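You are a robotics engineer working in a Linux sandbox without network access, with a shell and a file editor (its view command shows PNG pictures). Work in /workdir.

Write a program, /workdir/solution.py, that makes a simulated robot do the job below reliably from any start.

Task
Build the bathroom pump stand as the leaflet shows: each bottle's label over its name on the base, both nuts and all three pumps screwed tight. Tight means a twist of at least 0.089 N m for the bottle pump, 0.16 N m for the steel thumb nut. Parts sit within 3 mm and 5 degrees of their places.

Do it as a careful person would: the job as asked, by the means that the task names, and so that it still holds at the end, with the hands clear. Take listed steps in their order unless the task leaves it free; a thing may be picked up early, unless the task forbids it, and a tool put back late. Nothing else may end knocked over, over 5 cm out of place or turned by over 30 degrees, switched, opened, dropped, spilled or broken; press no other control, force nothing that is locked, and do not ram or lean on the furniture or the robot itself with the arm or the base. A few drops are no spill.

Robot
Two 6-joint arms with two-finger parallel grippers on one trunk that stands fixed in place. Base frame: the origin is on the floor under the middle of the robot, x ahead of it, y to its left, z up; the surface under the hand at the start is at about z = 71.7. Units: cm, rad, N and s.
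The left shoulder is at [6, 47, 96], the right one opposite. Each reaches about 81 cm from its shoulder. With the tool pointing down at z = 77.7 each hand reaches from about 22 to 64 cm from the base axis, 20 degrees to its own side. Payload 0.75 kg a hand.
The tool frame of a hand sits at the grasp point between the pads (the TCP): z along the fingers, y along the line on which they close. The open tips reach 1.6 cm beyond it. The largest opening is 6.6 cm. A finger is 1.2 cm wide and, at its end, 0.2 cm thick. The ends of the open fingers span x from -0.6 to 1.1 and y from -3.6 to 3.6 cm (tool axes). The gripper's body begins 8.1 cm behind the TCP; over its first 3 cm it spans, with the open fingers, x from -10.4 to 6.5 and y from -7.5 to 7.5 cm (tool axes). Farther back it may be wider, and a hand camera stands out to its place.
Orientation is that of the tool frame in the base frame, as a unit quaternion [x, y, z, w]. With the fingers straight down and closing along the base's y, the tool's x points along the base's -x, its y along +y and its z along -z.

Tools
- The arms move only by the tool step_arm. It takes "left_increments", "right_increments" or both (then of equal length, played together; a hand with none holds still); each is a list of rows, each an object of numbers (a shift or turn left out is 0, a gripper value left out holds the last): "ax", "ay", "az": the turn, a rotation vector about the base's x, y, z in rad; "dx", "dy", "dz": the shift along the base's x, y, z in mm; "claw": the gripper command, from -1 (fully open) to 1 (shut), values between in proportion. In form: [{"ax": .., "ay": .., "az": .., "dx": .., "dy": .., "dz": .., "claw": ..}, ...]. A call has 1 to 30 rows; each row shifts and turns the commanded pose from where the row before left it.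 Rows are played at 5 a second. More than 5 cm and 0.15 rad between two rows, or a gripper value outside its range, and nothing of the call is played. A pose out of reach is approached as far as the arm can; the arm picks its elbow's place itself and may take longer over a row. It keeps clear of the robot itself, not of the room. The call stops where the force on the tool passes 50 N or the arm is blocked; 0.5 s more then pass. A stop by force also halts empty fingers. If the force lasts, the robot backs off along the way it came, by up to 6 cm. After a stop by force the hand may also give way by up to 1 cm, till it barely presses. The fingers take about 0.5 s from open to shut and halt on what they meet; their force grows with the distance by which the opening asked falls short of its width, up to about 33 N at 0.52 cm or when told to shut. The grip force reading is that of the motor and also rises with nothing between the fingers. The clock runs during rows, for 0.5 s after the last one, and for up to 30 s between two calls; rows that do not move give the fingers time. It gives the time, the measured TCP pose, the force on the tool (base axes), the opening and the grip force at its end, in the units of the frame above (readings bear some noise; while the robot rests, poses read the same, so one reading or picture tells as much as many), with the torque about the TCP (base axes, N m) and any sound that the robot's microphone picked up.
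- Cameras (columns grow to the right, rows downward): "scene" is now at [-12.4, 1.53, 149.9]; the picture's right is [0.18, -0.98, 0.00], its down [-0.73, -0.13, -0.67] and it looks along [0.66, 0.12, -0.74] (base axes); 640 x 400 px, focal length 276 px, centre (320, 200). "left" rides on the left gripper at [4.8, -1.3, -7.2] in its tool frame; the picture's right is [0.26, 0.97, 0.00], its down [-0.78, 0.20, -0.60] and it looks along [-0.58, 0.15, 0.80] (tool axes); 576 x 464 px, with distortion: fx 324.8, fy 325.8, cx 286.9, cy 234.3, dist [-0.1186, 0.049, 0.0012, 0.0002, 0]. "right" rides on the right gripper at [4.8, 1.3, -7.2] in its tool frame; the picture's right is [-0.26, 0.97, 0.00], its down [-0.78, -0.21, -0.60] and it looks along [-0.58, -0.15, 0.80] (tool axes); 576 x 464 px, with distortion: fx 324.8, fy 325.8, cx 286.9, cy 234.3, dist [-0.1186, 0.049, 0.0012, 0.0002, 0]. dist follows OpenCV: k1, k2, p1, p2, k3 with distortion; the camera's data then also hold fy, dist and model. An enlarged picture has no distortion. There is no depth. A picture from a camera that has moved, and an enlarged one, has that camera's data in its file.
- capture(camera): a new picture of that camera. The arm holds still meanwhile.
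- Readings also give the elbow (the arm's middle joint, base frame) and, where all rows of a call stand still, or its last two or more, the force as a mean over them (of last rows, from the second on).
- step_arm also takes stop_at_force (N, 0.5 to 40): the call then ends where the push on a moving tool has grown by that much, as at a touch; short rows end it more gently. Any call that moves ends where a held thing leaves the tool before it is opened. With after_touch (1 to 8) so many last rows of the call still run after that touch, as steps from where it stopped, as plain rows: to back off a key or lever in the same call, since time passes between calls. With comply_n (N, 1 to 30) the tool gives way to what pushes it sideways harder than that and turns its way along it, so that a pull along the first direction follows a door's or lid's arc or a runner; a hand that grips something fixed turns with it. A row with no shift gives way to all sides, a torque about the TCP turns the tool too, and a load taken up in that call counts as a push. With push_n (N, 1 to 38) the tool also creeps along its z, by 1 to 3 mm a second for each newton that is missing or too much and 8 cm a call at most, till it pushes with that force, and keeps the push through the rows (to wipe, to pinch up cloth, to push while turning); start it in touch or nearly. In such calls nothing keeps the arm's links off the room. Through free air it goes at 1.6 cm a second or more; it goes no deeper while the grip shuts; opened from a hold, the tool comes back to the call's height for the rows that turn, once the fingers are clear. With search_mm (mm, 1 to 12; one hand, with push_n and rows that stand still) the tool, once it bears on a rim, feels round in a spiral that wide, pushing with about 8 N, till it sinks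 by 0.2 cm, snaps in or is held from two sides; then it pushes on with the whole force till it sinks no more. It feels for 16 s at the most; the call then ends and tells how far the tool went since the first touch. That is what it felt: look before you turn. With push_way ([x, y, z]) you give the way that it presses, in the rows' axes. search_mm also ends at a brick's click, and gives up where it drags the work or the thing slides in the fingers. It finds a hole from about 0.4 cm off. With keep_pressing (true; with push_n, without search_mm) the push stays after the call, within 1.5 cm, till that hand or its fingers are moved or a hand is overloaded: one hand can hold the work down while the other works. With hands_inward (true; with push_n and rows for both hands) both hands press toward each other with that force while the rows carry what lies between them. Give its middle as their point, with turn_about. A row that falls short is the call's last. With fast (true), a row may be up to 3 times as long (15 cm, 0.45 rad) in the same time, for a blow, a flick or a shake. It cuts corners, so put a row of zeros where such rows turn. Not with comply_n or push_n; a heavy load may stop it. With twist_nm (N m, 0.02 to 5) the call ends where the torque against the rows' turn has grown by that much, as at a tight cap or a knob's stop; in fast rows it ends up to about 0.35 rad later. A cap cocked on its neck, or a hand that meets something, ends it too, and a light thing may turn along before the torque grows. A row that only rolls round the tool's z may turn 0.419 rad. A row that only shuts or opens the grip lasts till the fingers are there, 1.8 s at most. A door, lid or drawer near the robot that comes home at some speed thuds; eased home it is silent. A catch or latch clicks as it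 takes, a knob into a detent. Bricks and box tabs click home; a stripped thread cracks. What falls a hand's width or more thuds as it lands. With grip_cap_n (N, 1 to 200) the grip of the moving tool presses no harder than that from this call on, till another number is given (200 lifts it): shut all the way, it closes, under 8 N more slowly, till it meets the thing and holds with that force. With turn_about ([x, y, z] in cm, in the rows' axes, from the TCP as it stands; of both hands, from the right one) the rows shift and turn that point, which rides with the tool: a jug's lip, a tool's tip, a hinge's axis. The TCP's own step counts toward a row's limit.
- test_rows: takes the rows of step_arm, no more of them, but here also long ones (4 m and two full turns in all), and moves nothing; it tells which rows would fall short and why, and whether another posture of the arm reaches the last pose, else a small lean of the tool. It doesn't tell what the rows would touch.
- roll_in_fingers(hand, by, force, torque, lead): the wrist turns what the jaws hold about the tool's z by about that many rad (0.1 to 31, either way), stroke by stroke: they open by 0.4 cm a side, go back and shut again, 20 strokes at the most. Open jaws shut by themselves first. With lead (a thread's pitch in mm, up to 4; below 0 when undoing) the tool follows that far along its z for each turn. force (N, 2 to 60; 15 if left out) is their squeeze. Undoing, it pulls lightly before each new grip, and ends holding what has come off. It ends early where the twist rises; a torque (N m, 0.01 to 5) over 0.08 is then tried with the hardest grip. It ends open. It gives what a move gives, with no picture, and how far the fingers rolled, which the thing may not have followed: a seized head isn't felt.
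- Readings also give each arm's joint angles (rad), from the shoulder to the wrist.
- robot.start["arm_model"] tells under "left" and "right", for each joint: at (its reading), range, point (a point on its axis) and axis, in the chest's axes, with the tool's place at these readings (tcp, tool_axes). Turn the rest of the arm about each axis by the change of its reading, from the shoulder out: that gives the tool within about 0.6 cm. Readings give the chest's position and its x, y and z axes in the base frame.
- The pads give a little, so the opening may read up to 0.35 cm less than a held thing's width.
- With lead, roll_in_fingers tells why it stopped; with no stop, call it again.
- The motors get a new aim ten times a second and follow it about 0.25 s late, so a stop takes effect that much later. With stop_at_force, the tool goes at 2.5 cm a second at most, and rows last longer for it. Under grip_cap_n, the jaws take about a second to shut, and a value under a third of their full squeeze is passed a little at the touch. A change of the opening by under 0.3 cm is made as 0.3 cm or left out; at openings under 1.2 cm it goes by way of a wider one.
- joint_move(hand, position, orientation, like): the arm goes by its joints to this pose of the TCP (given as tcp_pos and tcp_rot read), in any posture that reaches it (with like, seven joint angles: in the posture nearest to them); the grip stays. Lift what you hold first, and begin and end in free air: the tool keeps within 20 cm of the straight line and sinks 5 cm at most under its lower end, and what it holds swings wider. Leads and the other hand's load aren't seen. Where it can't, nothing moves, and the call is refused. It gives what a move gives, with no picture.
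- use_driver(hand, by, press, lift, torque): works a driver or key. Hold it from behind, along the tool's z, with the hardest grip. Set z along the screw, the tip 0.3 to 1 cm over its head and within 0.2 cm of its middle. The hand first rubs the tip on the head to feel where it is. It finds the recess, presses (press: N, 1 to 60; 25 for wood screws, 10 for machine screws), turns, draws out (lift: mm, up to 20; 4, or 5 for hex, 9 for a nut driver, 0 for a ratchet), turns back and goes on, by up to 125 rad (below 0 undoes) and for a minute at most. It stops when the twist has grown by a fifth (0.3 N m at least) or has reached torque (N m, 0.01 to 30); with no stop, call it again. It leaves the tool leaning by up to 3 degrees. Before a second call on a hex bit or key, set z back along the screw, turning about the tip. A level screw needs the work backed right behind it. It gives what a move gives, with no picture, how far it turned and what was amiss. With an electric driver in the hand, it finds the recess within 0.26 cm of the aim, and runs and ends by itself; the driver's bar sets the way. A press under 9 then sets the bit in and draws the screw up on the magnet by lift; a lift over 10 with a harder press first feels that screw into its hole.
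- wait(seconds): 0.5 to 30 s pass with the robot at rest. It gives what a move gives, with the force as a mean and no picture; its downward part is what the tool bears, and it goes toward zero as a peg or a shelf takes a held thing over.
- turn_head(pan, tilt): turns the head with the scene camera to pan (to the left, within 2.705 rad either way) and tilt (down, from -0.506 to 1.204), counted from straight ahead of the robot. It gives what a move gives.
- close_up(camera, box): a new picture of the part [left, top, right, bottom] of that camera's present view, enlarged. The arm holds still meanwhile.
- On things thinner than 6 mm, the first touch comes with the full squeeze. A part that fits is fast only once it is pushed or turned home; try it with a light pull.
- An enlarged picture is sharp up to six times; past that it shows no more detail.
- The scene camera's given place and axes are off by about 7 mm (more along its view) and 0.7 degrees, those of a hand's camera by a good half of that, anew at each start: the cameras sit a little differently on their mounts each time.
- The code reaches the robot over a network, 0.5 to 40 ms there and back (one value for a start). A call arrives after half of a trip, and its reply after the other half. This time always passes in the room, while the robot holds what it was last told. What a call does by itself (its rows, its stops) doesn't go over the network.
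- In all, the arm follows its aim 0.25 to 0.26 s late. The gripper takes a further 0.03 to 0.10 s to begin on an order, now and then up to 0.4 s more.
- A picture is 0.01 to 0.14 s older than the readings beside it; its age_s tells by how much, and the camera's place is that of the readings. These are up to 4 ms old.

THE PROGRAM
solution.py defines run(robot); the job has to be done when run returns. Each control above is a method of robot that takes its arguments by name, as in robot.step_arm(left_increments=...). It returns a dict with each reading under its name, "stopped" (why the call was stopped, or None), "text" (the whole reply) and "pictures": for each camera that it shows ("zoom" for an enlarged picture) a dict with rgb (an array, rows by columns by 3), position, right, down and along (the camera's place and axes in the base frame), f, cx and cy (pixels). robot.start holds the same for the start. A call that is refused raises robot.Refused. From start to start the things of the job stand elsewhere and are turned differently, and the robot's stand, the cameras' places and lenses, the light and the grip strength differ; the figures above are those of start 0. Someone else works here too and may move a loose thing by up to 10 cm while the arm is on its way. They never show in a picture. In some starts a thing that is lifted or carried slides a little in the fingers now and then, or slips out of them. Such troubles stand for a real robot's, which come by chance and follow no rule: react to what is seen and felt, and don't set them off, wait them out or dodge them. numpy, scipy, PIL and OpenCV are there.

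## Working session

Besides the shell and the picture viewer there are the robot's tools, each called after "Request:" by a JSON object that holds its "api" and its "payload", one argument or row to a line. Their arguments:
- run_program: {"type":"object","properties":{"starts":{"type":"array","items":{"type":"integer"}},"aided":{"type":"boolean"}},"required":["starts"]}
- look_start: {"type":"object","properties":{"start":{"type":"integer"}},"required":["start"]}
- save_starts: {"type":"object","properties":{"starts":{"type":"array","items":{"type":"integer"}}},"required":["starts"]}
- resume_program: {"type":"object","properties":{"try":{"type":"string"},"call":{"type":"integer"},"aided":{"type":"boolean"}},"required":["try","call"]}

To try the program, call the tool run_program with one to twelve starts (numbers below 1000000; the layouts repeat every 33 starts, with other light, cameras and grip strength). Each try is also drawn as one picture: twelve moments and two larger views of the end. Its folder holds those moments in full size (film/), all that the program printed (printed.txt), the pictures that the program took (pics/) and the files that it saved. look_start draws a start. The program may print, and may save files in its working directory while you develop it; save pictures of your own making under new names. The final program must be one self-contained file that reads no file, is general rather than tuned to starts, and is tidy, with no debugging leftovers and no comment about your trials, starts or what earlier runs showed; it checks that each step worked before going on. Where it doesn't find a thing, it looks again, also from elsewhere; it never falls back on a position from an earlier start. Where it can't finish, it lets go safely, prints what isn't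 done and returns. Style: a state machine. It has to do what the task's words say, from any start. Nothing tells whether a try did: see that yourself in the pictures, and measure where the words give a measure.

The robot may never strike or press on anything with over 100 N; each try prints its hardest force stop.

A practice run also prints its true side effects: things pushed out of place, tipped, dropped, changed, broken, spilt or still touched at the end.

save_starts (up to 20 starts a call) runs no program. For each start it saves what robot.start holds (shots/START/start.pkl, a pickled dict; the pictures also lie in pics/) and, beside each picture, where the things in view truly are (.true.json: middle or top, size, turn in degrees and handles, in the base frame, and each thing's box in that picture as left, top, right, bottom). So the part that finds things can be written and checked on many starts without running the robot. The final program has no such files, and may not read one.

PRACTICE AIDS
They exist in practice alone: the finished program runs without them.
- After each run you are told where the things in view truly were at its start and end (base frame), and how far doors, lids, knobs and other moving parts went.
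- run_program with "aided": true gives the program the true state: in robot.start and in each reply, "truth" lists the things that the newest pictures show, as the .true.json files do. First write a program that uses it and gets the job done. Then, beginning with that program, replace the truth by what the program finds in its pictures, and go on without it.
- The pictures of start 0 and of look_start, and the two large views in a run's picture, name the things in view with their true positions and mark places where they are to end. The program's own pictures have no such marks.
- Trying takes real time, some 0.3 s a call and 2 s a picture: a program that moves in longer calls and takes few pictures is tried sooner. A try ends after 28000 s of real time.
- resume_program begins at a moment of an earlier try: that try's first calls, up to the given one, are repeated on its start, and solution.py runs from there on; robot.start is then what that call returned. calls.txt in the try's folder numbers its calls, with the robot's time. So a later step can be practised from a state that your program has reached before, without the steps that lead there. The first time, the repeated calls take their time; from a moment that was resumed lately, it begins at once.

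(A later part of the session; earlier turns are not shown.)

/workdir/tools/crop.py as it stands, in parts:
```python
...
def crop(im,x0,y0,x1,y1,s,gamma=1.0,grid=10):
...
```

View /workdir/v/a.png

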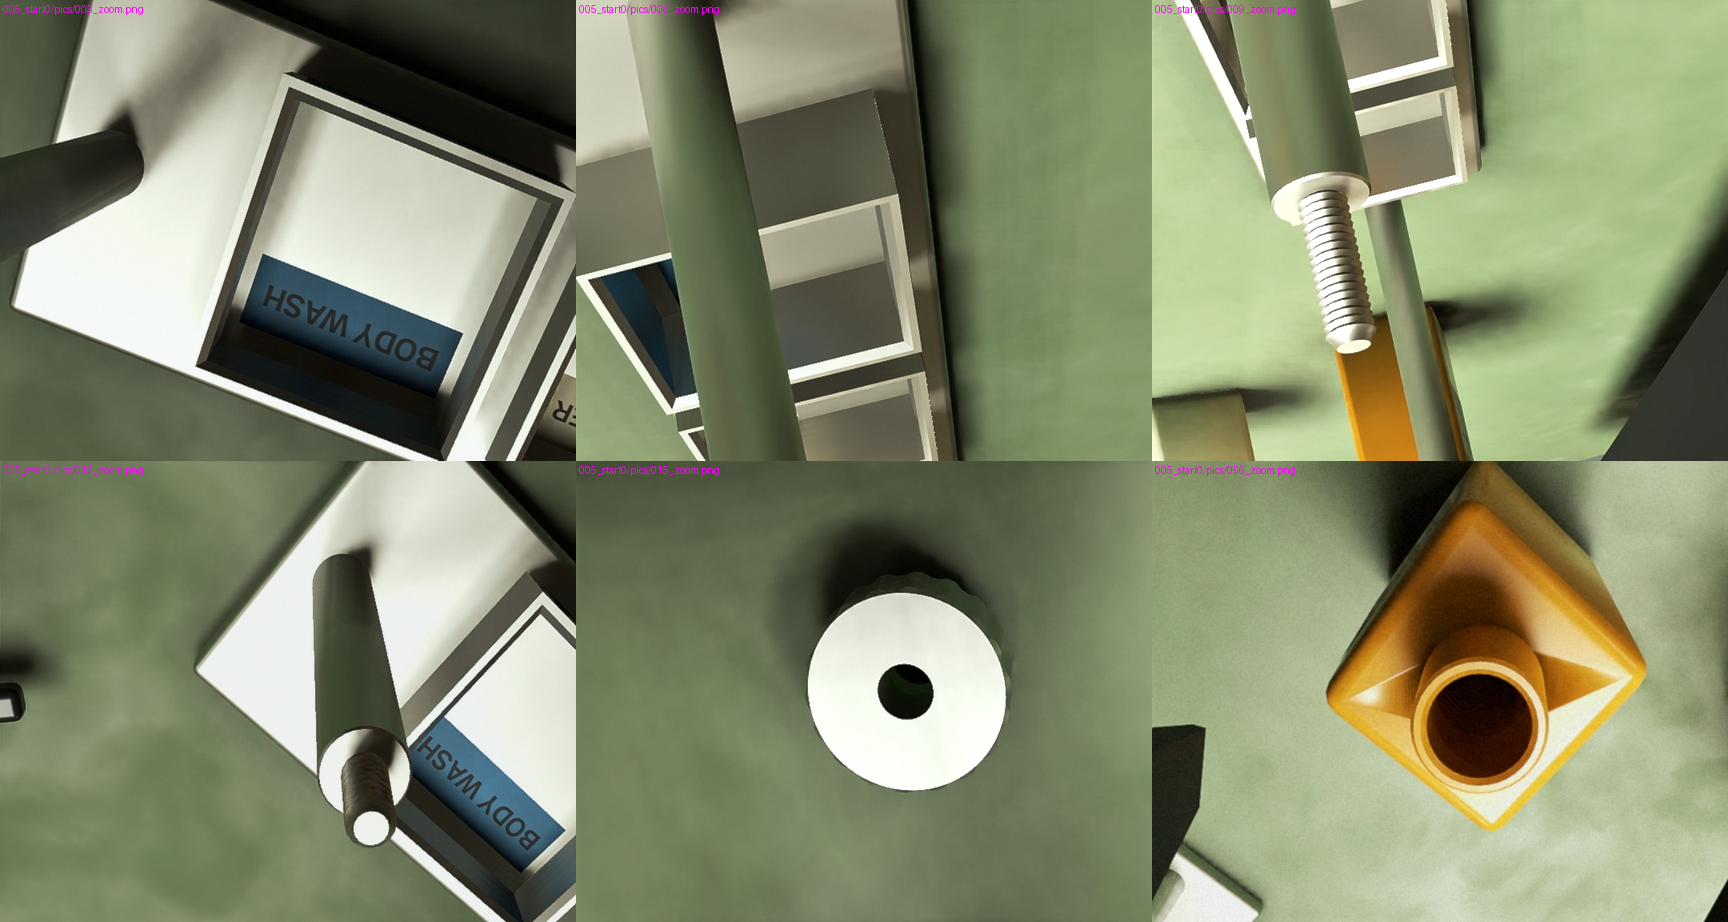

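View /workdir/v/b.png

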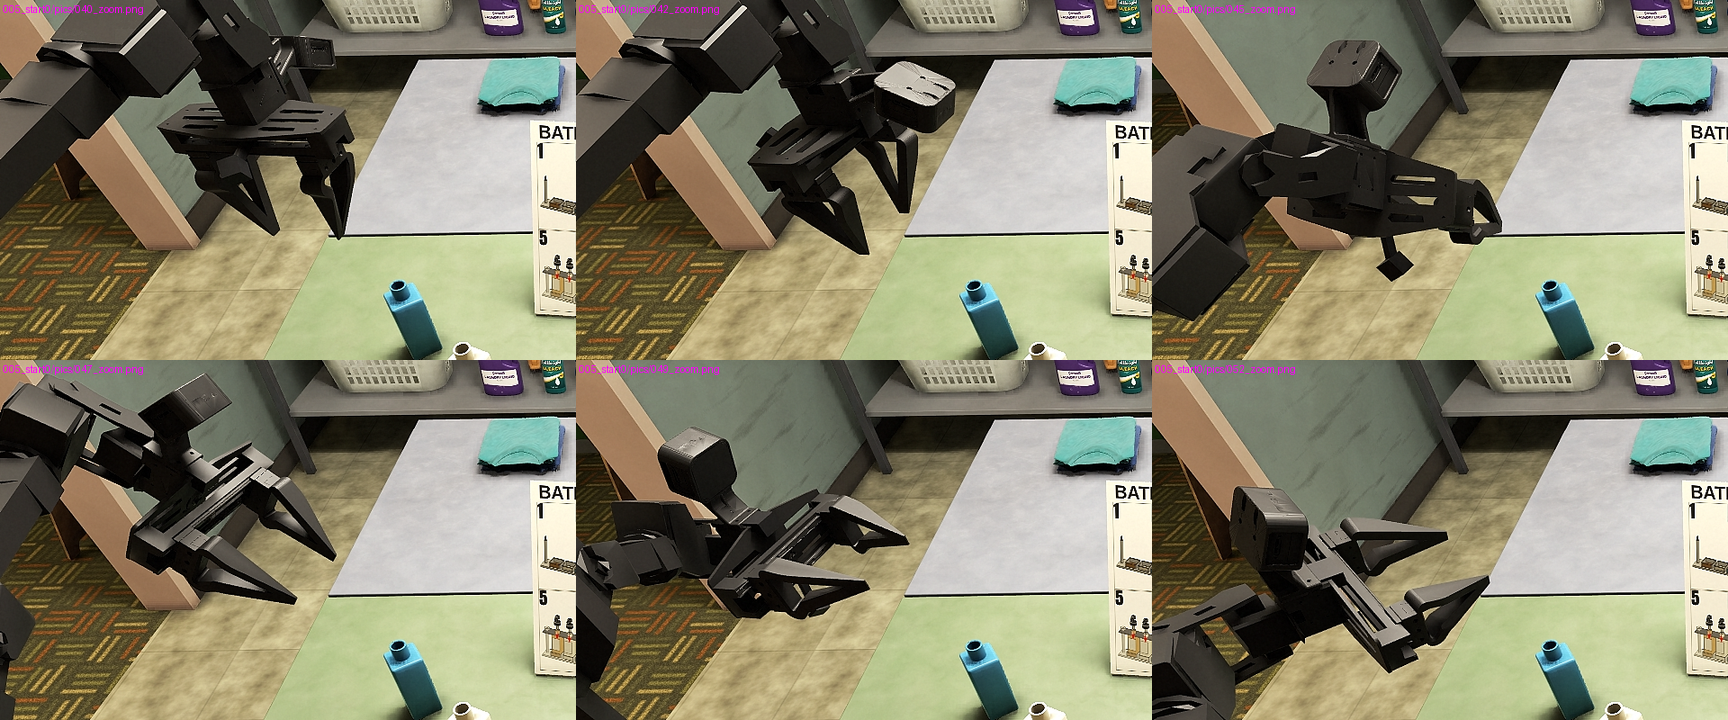

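```bash
cd /workdir; cat > dev/vis0.py <<'EOF'
import numpy as np, cv2, pickle
from scipy.spatial.transform import Rotation as Rot
np.set_printoptions(precision=3,suppress=True,linewidth=200)
def T(R=np.eye(3),p=(0,0,0)):
    M=np.eye(4);M[:3,:3]=R;M[:3,3]=p;return M
def inv(M):
    return T(M[:3,:3].T,-M[:3,:3].T@M[:3,3])
def rv(w): return Rot.from_rotvec(w).as_matrix()
def ex(x): return T(rv(x[3:6]),x[:3])
def lg(M): return np.r_[M[:3,3],Rot.from_matrix(M[:3,:3]).as_rotvec()]
def ap(M,P): return P@M[:3,:3].T+M[:3,3]
class View:
    def __init__(s,pc):
        rgb=pc['rgb'];s.f,s.cx,s.cy=pc['f'],pc['cx']-.5,pc['cy']-.5
        if pc.get('dist') is not None:
            K=np.array([[pc['f'],0,s.cx],[0,pc['fy'],s.cy],[0,0,1]]);K2=K.copy();K2[1,1]=s.f
            rgb=cv2.undistort(rgb,K,np.array(pc['dist'],float),None,K2)
        s.rgb=rgb;U,_,V=np.linalg.svd(np.array([pc['right'],pc['down'],pc['along']]).T)
        s.T=T(U@V,pc['position']);s.h,s.w=rgb.shape[:2]
        s.im=cv2.GaussianBlur(rgb.astype(np.float32),(0,0),0.8)
    def proj(s,Pc): return Pc[...,:2]/Pc[...,2:]*s.f+[s.cx,s.cy]
    def ray(s,u): return np.r_[(u[0]-s.cx)/s.f,(u[1]-s.cy)/s.f,1]
class Model:
    def __init__(s): s.lines=[];s.circles=[];s.limbs=[];s.boxes=[];s.cyls=[]
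    def line(s,a,b,n): s.lines.append((np.array(a,float),np.array(b,float),n))
    def rect(s,cx,cy,hx,hy,z,nx,ny):
        for g in(-1,1):
            s.line((cx-hx,cy+g*hy,z),(cx+hx,cy+g*hy,z),nx);s.line((cx+g*hx,cy-hy,z),(cx+g*hx,cy+hy,z),ny)
    def circle(s,x,y,z,r,n): s.circles.append((x,y,z,r,n))
    def limb(s,x,y,z0,z1,r,n): s.limbs.append((x,y,z0,z1,r,n))
    def box(s,lo,hi): s.boxes.append((np.array(lo,float),np.array(hi,float)))
    def cyl(s,x,y,z0,z1,r): s.cyls.append((x,y,z0,z1,r))
    def samples(s,eye):
        P=[];D=[];I=[];k=0
        for a,b,n in s.lines:
            t=((np.arange(n)+.5)/n*.9+.05)[:,None];P.append(a+t*(b-a));D.append(np.tile((b-a)/np.linalg.norm(b-a),(n,1)));I+=[k]*n;k+=1
        for x,y,z,r,n in s.circles:
            a=np.arange(n)*2*np.pi/n;P.append(np.c_[x+r*np.cos(a),y+r*np.sin(a),z+0*a]);D.append(np.c_[-np.sin(a),np.cos(a),0*a]);I+=[k]*n;k+=1
        for x,y,z0,z1,r,n in s.limbs:
            d=np.hypot(eye[0]-x,eye[1]-y);a0=np.arctan2(eye[1]-y,eye[0]-x);da=np.arccos(min(1,r/d))
            for a in(a0-da,a0+da):
                z=z0+(z1-z0)*((np.arange(n)+.5)/n*.9+.05);P.append(np.c_[x+r*np.cos(a)+0*z,y+r*np.sin(a)+0*z,z]);D.append(np.tile([0,0,1.],(n,1)));I+=[k]*n
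            k+=1
        return np.vstack(P),np.vstack(D),np.array(I)
    def hidden(s,P,eye,eps=.04):
        d=eye-P;h=np.zeros(len(P),bool)
        with np.errstate(all='ignore'):
            for lo,hi in s.boxes:
                a=(lo+eps-P)/d;b=(hi-eps-P)/d
                t0=np.minimum(a,b).max(1);t1=np.maximum(a,b).min(1);h|=(t1>np.maximum(t0,0))&(t0<1)
            for x,y,z0,z1,r in s.cyls:
                q=P[:,:2]-[x,y];A=(d[:,:2]**2).sum(1);B=(q*d[:,:2]).sum(1);C=(q**2).sum(1)-(r-eps)**2
                w=np.sqrt(B*B-A*C);a=(z0+eps-P[:,2])/d[:,2];b=(z1-eps-P[:,2])/d[:,2]
                t0=np.maximum((-B-w)/A,np.minimum(a,b));t1=np.minimum((-B+w)/A,np.maximum(a,b));h|=(t1>np.maximum(t0,0))&(t0<1)
        return h
def visible(v,m,M):
    eye=inv(M)[:3,3];P,D,I=m.samples(eye);Pc=ap(M,P)
    u=v.proj(Pc);t=v.proj(ap(M,P+D*.01))-u;ln=np.linalg.norm(t,axis=1);t/=ln[:,None]+1e-9
    ok=~m.hidden(P,eye)&(Pc[:,2]>1)&(u[:,0]>3)&(u[:,1]>3)&(u[:,0]<v.w-4)&(u[:,1]<v.h-4)&(ln>.2*.01*v.f/np.abs(Pc[:,2]))
    return P,u,np.c_[-t[:,1],t[:,0]],ok,I
def search(v,u,n,L):
    o=np.arange(-L-1,L+1.01,.5);t=np.c_[n[:,1],-n[:,0]];pr=0
    for k in(-1.5,0,1.5):
        g=(u[:,None]+o[None,:,None]*n[:,None]+k*t[:,None]).astype(np.float32)
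        pr=pr+cv2.remap(v.im,g[...,0],g[...,1],cv2.INTER_LINEAR,borderMode=cv2.BORDER_REPLICATE)/3
    G=np.linalg.norm(pr[:,2:]-pr[:,:-2],axis=2);o=o[1:-1]
    pk=(G[:,1:-1]>=G[:,2:])&(G[:,1:-1]>G[:,:-2]);S=np.where(pk,G[:,1:-1],0)
    sc=S/(S+15)*np.exp(-.5*(o[1:-1]/(.6*L))**2);j=sc.argmax(1)+1;i=np.arange(len(u))
    a,b,c=G[i,j-1],G[i,j],G[i,j+1];off=o[j]+.25*(a-c)/np.minimum(a-2*b+c,-1e-6)
    st=S[i,j-1]
    return np.where(st>0,off,0),st
def coarse(v,m,M,L):
    P,u,n,ok,I=visible(v,m,M);u=u[ok];n=n[ok]
    gx=cv2.Sobel(v.im,cv2.CV_32F,1,0)/8;gy=cv2.Sobel(v.im,cv2.CV_32F,0,1)/8
    S=np.zeros((2*L+1,2*L+1),np.float32);b=(np.round(np.arctan2(n[:,1],n[:,0])/np.pi*8)%8).astype(int)
    for k in range(8):
        a=k*np.pi/8;g=np.linalg.norm(gx*np.cos(a)+gy*np.sin(a),axis=2)-np.linalg.norm(gy*np.cos(a)-gx*np.sin(a),axis=2)
        g=np.maximum(g,0);g=cv2.GaussianBlur(cv2.dilate(g/(g+8),np.ones((5,5))),(0,0),1.5);g=np.pad(g,L)
        for x,y in np.round(u[b==k]).astype(int): S+=g[y:y+2*L+1,x:x+2*L+1]
    y,x=np.unravel_index(S.argmax(),S.shape);return np.array([x-L,y-L]),S.max()/max(1,len(u))
def fit(fn,x,prior,Ls=(10,6,4,3,2,2),sparse=None):
    """fn(x)->list of (view,model,cam<-obj)."""
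    x=np.array(x,float)
    for L in Ls:
        obs=[]
        for v,m,M in fn(x):
            P,u,n,ok,I=visible(v,m,M)
            if ok.sum()==0: obs.append((ok,u[ok],n[ok],np.zeros(0)));continue
            off,st=search(v,u[ok],n[ok],L);obs.append((ok,u[ok]+off[:,None]*n[ok],n[ok],st/(st+10)))
        def res(x):
            return np.concatenate([((v.proj(ap(M,m.samples(inv(M)[:3,3])[0][ok]))-q)*n).sum(1) for (v,m,M),(ok,q,n,w) in zip(fn(x),obs)])
        w0=np.concatenate([o[3] for o in obs]);r=res(x);J=np.array([(res(x+1e-4*e)-r)/1e-4 for e in np.eye(len(x))]).T
        p=prior(x);Jp=np.array([(prior(x+1e-4*e)-p)/1e-4 for e in np.eye(len(x))]).T;dx=np.zeros(len(x))
        for it in range(6):
            e=r+J@dx;w=w0/(1+(e/(.3*L))**2)**2
            H=J.T@(J*w[:,None])+Jp.T@Jp;dx=-np.linalg.solve(H,J.T@(w*r)+Jp.T@p)
        x=x+dx
    return x,dict(inl=float(np.mean((np.abs(e)<1)&(w0>.3))),H=H,e=e,w=w0)
def draw(v,m,M,im=None,s=1):
    if im is None: im=cv2.resize(v.rgb[...,::-1].copy(),None,fx=s,fy=s,interpolation=cv2.INTER_CUBIC)
    P,u,n,ok,I=visible(v,m,M)
    for a,b in zip(u[ok],n[ok]):
        t=np.array([b[1],-b[0]])*1.5
        cv2.line(im,tuple(np.round(((a-t+.5)*s-.5)*16).astype(int)),tuple(np.round(((a+t+.5)*s-.5)*16).astype(int)),(255,0,255),1,cv2.LINE_AA,4)
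    return im
def tile(ims,cols):
    h=max(i.shape[0] for i in ims);w=max(i.shape[1] for i in ims);rows=(len(ims)+cols-1)//cols
    O=np.zeros((h*rows,w*cols,3),np.uint8)
    for k,i in enumerate(ims): O[k//cols*h:k//cols*h+i.shape[0],k%cols*w:k%cols*w+i.shape[1]]=i
    return O
def load(run):
    L=pickle.load(open(run+'/log.pkl','rb'));V=[]
    for n,kw,r in L:
        if n in('close_up','capture'):
            v=View(list(r['pictures'].values())[0]);v.cam=kw['camera'];v.kind=n;v.reading=r.get('reading');V.append(v)
    return L,V
EOF
cat > dev/m_base.py <<'EOF'
from vis0 import *
names='th px pr zs sr st pitch rim fo fi wi'.split()
g0=np.array([.8,11.4,.6,12.2,.3,.2,6.,2.8,2.8,2.65,2.4])
def base(g):
    th,px,pr,zs,sr,st,pitch,rim,fo,fi,wi=g
    m=Model();m.box((-12.8,-3.4,0),(12.8,3.4,th));m.rect(0,0,12.75,3.35,th,40,12)
    for s in(-1,1):
        m.cyl(s*px,0,th,zs,pr);m.cyl(s*px,0,zs,13.8,st);m.limb(s*px,0,th+1,zs,pr,16);m.limb(s*px,0,zs,13.6,sr,4)
        m.circle(s*px,0,zs,pr,20);m.circle(s*px,0,13.8,st,10);m.circle(s*px,0,th,pr,10)
    for k in(-1,0,1):
        c=k*pitch;m.rect(c,0,fo,fo,rim,10,10);m.rect(c,0,fi,fi,rim,8,8);m.rect(c,0,wi,wi,th,6,6)
        for s in(-1,1):
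            m.box((c+s*2.55-.15,-2.7,th),(c+s*2.55+.15,2.7,rim-.05));m.box((c-2.7,s*2.55-.15,th),(c+2.7,s*2.55+.15,rim-.05))
    return m
if __name__=='__main__':
    L,V=load('runs/004_start0');Z=[v for v in V if v.kind=='close_up']
    B=T(rv([0,0,np.radians(-84)]),(29.8,7.2,71.7));m=base(g0);ims=[]
    for i in (0,7,8,9,30,31,32,33,34):
        v=Z[i];M=inv(v.T)@B;d,s=coarse(v,m,M,90)
        M0=T(rv([-d[1]/v.f,d[0]/v.f,0]))@M
        x,info=fit(lambda x:[(v,m,M0@ex(x))],np.zeros(6),lambda x:x/[1,1,1,.1,.1,.1],Ls=(16,12,8,6,4,3,2))
        C=B@inv(M0@ex(x));e=lg(inv(v.T)@C)
        print(i,v.cam,d,round(s,2),round(info['inl'],2),e[:3],np.degrees(e[3:]))
        ims.append(draw(v,m,M0@ex(x)))
    cv2.imwrite('v/a.png',tile(ims,3))
EOF
python3 dev/m_base.py
```

```text
0 scene [23  4] 0.75 0.57 [-0.432 -0.291  0.773] [-0.139 -0.385  0.425]
7 left [-16  15] 0.7 0.54 [ 0.556  1.266 -0.098] [ 3.259  0.824 -0.289]
8 left [-35   6] 0.64 0.46 [-1.316 -1.504  0.068] [-1.704  5.166  1.145]
9 left [-24  12] 0.71 0.61 [ 0.83   1.045 -0.137] [2.662 0.725 0.398]
30 right [26 -6] 0.68 0.54 [-0.039  0.015 -0.261] [-0.518 -1.762 -1.976]
31 right [38 15] 0.67 0.43 [-0.46  -0.049  0.389] [ 1.271 -2.497 -1.361]
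32 right [14 41] 0.68 0.54 [ 0.671 -0.356  0.473] [ 3.606 -1.713 -1.583]
33 right [-4 29] 0.67 0.48 [-0.108  0.01  -0.833] [ 2.803  0.895 -0.772]
34 right [-16  31] 0.72 0.6 [-1.289  0.479 -1.147] [3.05  3.361 1.546]
```

View /workdir/v/a.png

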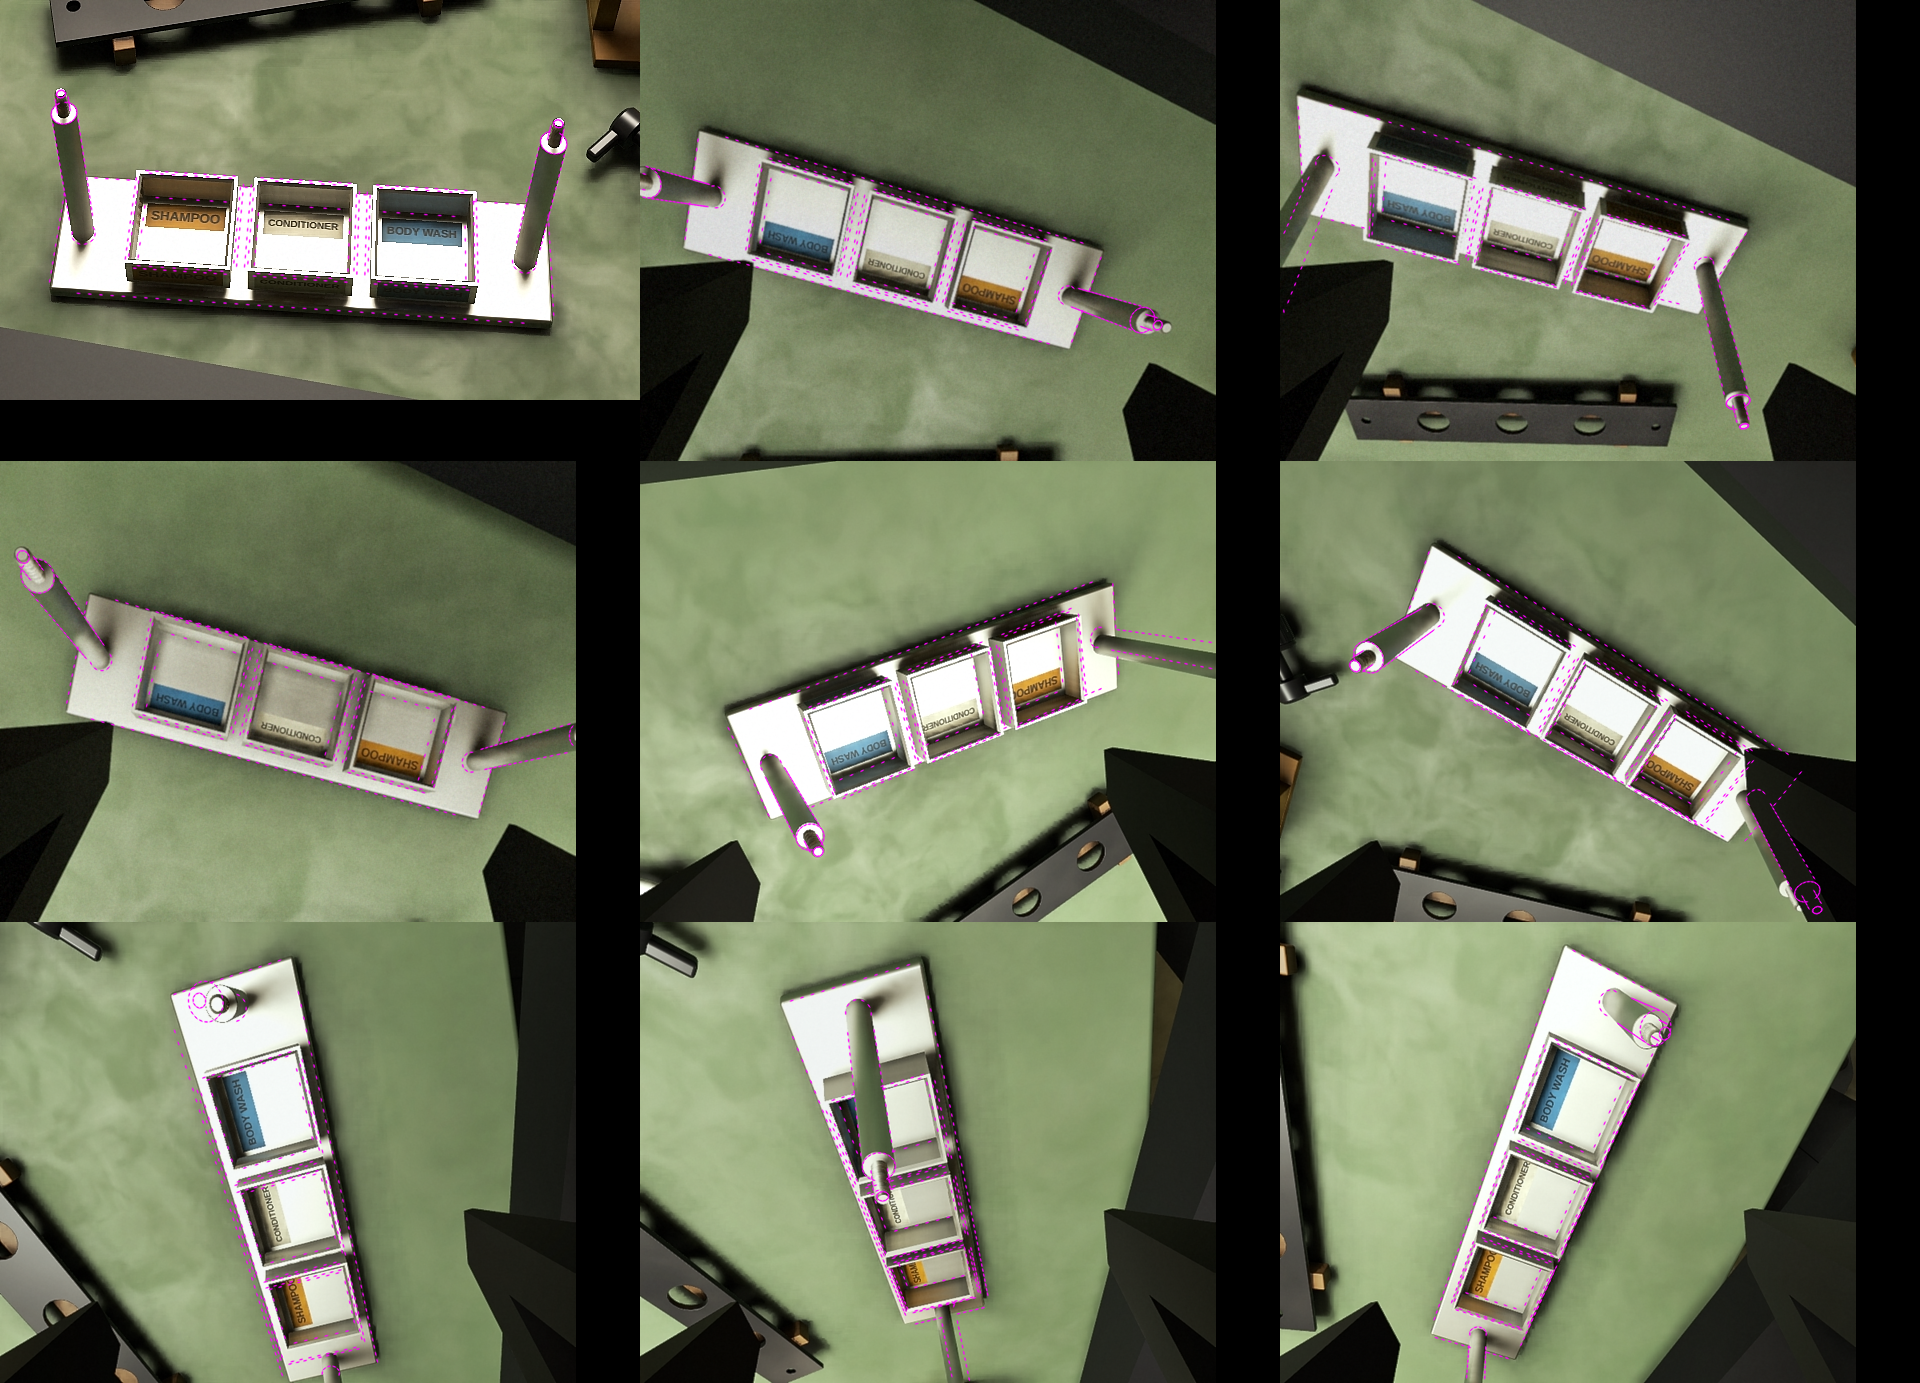

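```bash
cd /workdir; cat > dev/m_base.py <<'EOF'
from vis0 import *
names='th px pr zs sr st pitch rim fo fi wi rin hx hy'.split()
g0=np.array([.8,11.4,.6,12.2,.3,.2,6.,3.2,2.8,2.65,2.4,3.2,12.72,3.32])
def base(g,pockets=True):
    th,px,pr,zs,sr,st,pitch,rim,fo,fi,wi,rin,hx,hy=g
    m=Model();m.box((-12.7,-3.3,0),(12.7,3.3,th));m.rect(0,0,hx,hy,th,30,14)
    for s in(-1,1):
        m.cyl(s*px,0,th,zs,pr);m.cyl(s*px,0,zs,13.8,st);m.limb(s*px,0,th+1,zs,pr,16);m.limb(s*px,0,zs,13.6,sr,4)
        m.circle(s*px,0,zs,pr,20);m.circle(s*px,0,13.8,st,10);m.circle(s*px,0,th,pr,10)
    for k in(-1,0,1):
        c=k*pitch
        if pockets: m.rect(c,0,fo,fo,rim,10,10);m.rect(c,0,fi,fi,rin,8,8);m.rect(c,0,wi,wi,th,6,6)
        for s in(-1,1):
            m.box((c+s*2.6-.12,-2.7,th),(c+s*2.6+.12,2.7,rim-.1));m.box((c-2.7,s*2.6-.12,th),(c+2.7,s*2.6+.12,rim-.1))
    return m
def multi(v,m,M,rng,n=14):
    best=None
    for k in range(n):
        Mk=M@ex(np.r_[rng.normal(0,.3,3),rng.normal(0,.02,3)]*(k>0))
        d,s=coarse(v,m,Mk,90)
        M0=T(rv([-d[1]/v.f,d[0]/v.f,0]))@Mk
        x,info=fit(lambda x:[(v,m,M0@ex(x))],np.zeros(6),lambda x:x/[1,1,1,.1,.1,.1],Ls=(20,16,12,8,6,4,3,2))
        if best is None or info['inl']>best[0]: best=(info['inl'],M0@ex(x))
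    return best
if __name__=='__main__':
    L,V=load('runs/004_start0');Z=[v for v in V if v.kind=='close_up']
    B=T(rv([0,0,np.radians(-84)]),(29.8,7.2,71.7));m=base(g0,False);rng=np.random.default_rng(0)
    idx=(0,7,8,9,30,31,32,33,34);Ms=[]
    for i in idx:
        q,M=multi(Z[i],m,inv(Z[i].T)@B,rng);Ms.append(M);print(i,round(q,2))
    g=g0.copy()
    for rim in np.arange(2.6,3.8,.1):
        g[7]=g[11]=rim;mm=base(g);sc=[]
        for i,M in zip(idx,Ms):
            P,u,n,ok,I=visible(Z[i],mm,M);off,st=search(Z[i],u[ok],n[ok],2);sc.append(np.mean(st/(st+10)*np.exp(-off**2)))
        print(round(rim,1),round(np.mean(sc),3),end='; ')
    pickle.dump(Ms,open('v/Ms.pkl','wb'))
    cv2.imwrite('v/a.png',tile([draw(Z[i],base(g0),M,s=2)[y:y+600,x:x+900] for i,M,x,y in ((31,Ms[5],100,130),(9,Ms[3],0,150))],1))
EOF
python3 dev/m_base.py
```

```text
0 0.8
7 0.77
8 0.7
9 0.82
30 0.72
31 0.6
32 0.81
33 0.82
34 0.78
2.6 0.409; 2.7 0.407; 2.8 0.412; 2.9 0.401; 3.0 0.405; 3.1 0.4; 3.2 0.383; 3.3 0.381; 3.4 0.38; 3.5 0.379; 3.6 0.384; 3.7 0.382; 
```

View /workdir/v/a.png

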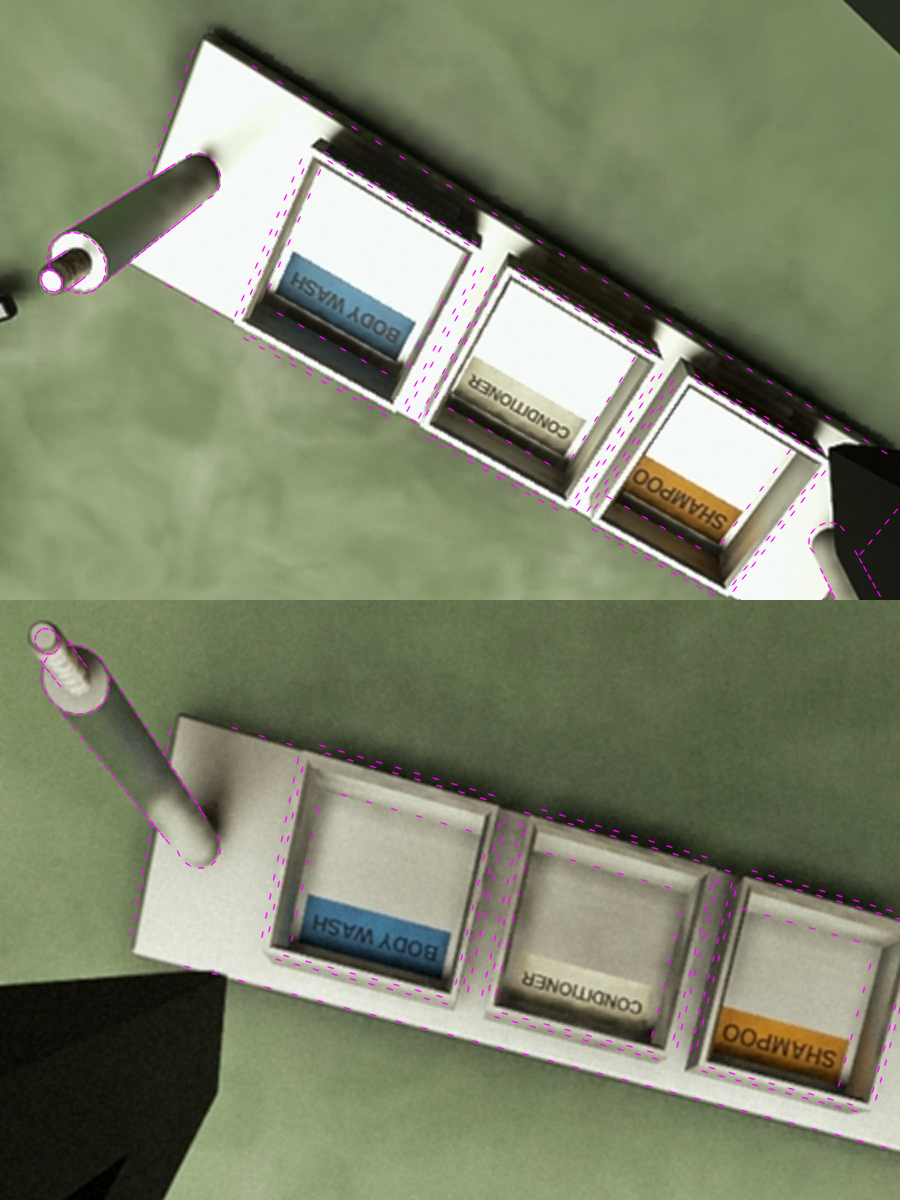

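```bash
cd /workdir; cat > dev/m_base2.py <<'EOF'
from m_base import *
L,V=load('runs/004_start0');Z=[v for v in V if v.kind=='close_up']
L5,V5=load('runs/005_start0');Z5=[v for v in V5 if v.kind=='close_up']
idx=(0,7,8,9,30,31,32,33,34);Ms=pickle.load(open('v/Ms.pkl','rb'));Vs=[Z[i] for i in idx]
g0=np.array([.8,11.4,.6,12.2,.3,.2,6.,2.8,2.6,2.38,2.38,2.6,12.72,3.32])
free=[0,2,3,4,5,6,7,8,9,10,11,12,13]
def G(x): g=g0.copy();g[free]+=x[:len(free)];return g
def fn(x):
    m=base(G(x));return [(v,m,M@ex(x[len(free)+6*k:][:6])) for k,(v,M) in enumerate(zip(Vs,Ms))]
x,info=fit(fn,np.zeros(len(free)+6*len(Vs)),lambda x:x/1.,Ls=(4,3,3,2,2,2,1.5,1.5))
print(dict(zip(names,G(x).round(3).tolist())),info['inl'])
B=T(rv([0,0,np.radians(-84)]),(29.8,7.2,71.7))
m=base(G(x));rng=np.random.default_rng(0);ims=[]
for v,_,M in fn(x):
    e=lg(inv(v.T)@B@inv(M));print(v.cam,e[:3],np.degrees(e[3:]))
ims=[draw(v,m,M,s=2)[y:y+500,x:x+700] for (v,_,M),x,y in ((fn(x)[5],100,130),(fn(x)[3],0,200))]
for i in (0,3):
    v=Z5[i];q,M=multi(v,m,inv(v.T)@B,rng,20);print(q);ims.append(draw(v,m,M,s=1.2))
cv2.imwrite('v/a.png',tile(ims,2))
EOF
cd /workdir; python3 dev/m_base2.py
```

```text
{'th': 1.096, 'px': 11.4, 'pr': 0.585, 'zs': 12.046, 'sr': 0.288, 'st': 0.199, 'pitch': 6.032, 'rim': 2.877, 'fo': 2.588, 'fi': 2.417, 'wi': 2.418, 'rin': 2.863, 'hx': 12.578, 'hy': 3.249} 0.7521432173474534
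scene [-0.539  0.513  0.748] [ 0.396 -0.317  0.37 ]
left [0.346 1.31  0.15 ] [ 3.525  1.127 -0.159]
left [-0.334 -0.098  1.053] [0.785 4.156 0.29 ]
left [0.717 1.327 0.099] [3.29  0.845 0.634]
right [-0.602 -0.235 -0.409] [-0.897 -0.354 -3.266]
right [-0.096 -0.237 -0.841] [ 0.121 -2.146 -2.109]
right [-2.379  0.252 -0.912] [2.81  2.417 0.773]
right [-0.421 -0.591 -0.457] [ 1.931  1.884 -1.509]
right [-0.066 -0.388 -1.038] [1.853 1.764 0.544]
0.6037735849056604
0.6592592592592592
```

View /workdir/v/a.png

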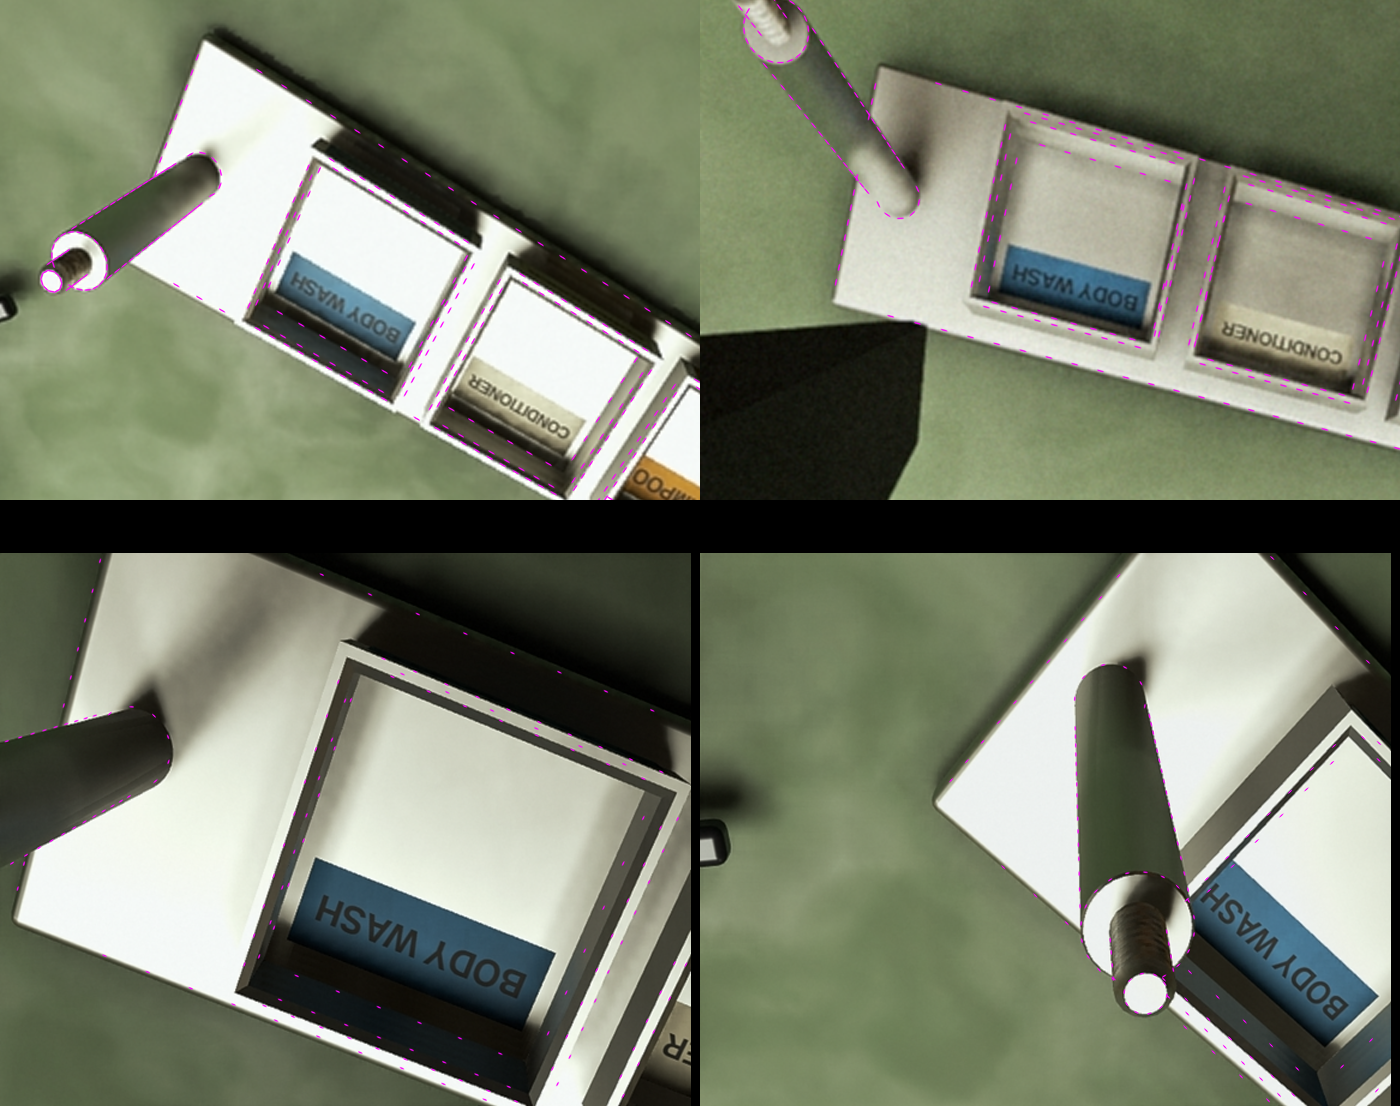

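```bash
cd /workdir; cat > dev/m_base2.py <<'EOF'
from vis0 import *
from scipy.optimize import least_squares
L,V=load('runs/004_start0');Z=[v for v in V if v.kind=='close_up']
L5,V5=load('runs/005_start0');Z5=[v for v in V5 if v.kind=='close_up']
import sys
sys.path.insert(0,'tools');from crop import crop
ims=[crop(Z[i].rgb[...,::-1].copy(),*b,2.4) for i,b in ((30,(60,100,500,420)),(32,(150,20,400,340)))]
cv2.imwrite('v/a.png',tile(ims,2))
EOF
cat > dev/m_base3.py <<'EOF'
from m_base import *
L,V=load('runs/004_start0');Z=[v for v in V if v.kind=='close_up']
idx=(0,7,8,9,30,31,32,33,34);Ms=pickle.load(open('v/Ms.pkl','rb'));Vs=[Z[i] for i in idx]
res=[]
for px,th,rim,fo in ((11.5,1.,2.8,2.65),(11.6,1.,3.,2.65),(11.6,.8,2.8,2.7),(11.5,.8,2.6,2.65),(11.4,1.,3.,2.6),(11.6,1.,2.8,2.7)):
    g0=np.array([th,px,.6,12.2,.3,.2,6.1,rim,fo,fo-.17,2.38,rim,12.75,3.35])
    free=[0,1,2,3,4,5,6,7,8,9,10,11,13]
    def G(x): g=g0.copy();g[free]+=x[:len(free)];return g
    def fn(x):
        m=base(G(x));return [(v,m,M@ex(x[len(free)+6*k:][:6])) for k,(v,M) in enumerate(zip(Vs,Ms))]
    Ms2=[]
    for v,M in zip(Vs,Ms):
        m=base(g0,False);x,info=fit(lambda x:[(v,m,M@ex(x))],np.zeros(6),lambda x:x,Ls=(12,8,6,4,3,2));Ms2.append(M@ex(x))
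    Ms=Ms2
    x,info=fit(fn,np.zeros(len(free)+6*len(Vs)),lambda x:x/1.,Ls=(6,4,3,3,2,2,2,1.5,1.5))
    print(dict(zip(names,G(x).round(2).tolist())),round(info['inl'],3));res.append((info['inl'],G(x),[M for _,_,M in fn(x)]))
q,g,Ms=max(res,key=lambda r:r[0]);pickle.dump(Ms,open('v/Ms2.pkl','wb'))
m=base(g)
cv2.imwrite('v/a.png',tile([draw(Vs[k],m,Ms[k],s=2)[y:y+560,x:x+900] for k,x,y in ((4,120,220),(0,60,140),(2,0,160),(6,200,40))],2))
EOF
cd /workdir; time python3 dev/m_base3.py
```

```text
{'th': 0.68, 'px': 11.59, 'pr': 0.59, 'zs': 11.99, 'sr': 0.29, 'st': 0.2, 'pitch': 6.24, 'rim': 2.47, 'fo': 2.62, 'fi': 2.51, 'wi': 2.39, 'rin': 2.72, 'hx': 12.75, 'hy': 3.33} 0.815
{'th': 0.71, 'px': 11.6, 'pr': 0.59, 'zs': 11.99, 'sr': 0.29, 'st': 0.2, 'pitch': 6.1, 'rim': 2.87, 'fo': 2.63, 'fi': 2.49, 'wi': 2.39, 'rin': 3.05, 'hx': 12.75, 'hy': 3.29} 0.725
{'th': 0.62, 'px': 11.56, 'pr': 0.59, 'zs': 11.98, 'sr': 0.29, 'st': 0.2, 'pitch': 6.06, 'rim': 2.66, 'fo': 2.69, 'fi': 2.51, 'wi': 2.39, 'rin': 2.63, 'hx': 12.75, 'hy': 3.29} 0.774
{'th': 0.64, 'px': 11.58, 'pr': 0.59, 'zs': 11.99, 'sr': 0.29, 'st': 0.2, 'pitch': 6.24, 'rim': 2.47, 'fo': 2.61, 'fi': 2.51, 'wi': 2.39, 'rin': 2.67, 'hx': 12.75, 'hy': 3.29} 0.809
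{'th': 0.66, 'px': 11.58, 'pr': 0.59, 'zs': 11.99, 'sr': 0.29, 'st': 0.2, 'pitch': 6.24, 'rim': 2.48, 'fo': 2.61, 'fi': 2.52, 'wi': 2.39, 'rin': 2.65, 'hx': 12.75, 'hy': 3.29} 0.809
{'th': 0.62, 'px': 11.57, 'pr': 0.59, 'zs': 11.98, 'sr': 0.29, 'st': 0.2, 'pitch': 6.06, 'rim': 2.66, 'fo': 2.69, 'fi': 2.51, 'wi': 2.39, 'rin': 2.63, 'hx': 12.75, 'hy': 3.29} 0.77
real	0m38.599s
user	0m43.799s
sys	0m0.375s
```

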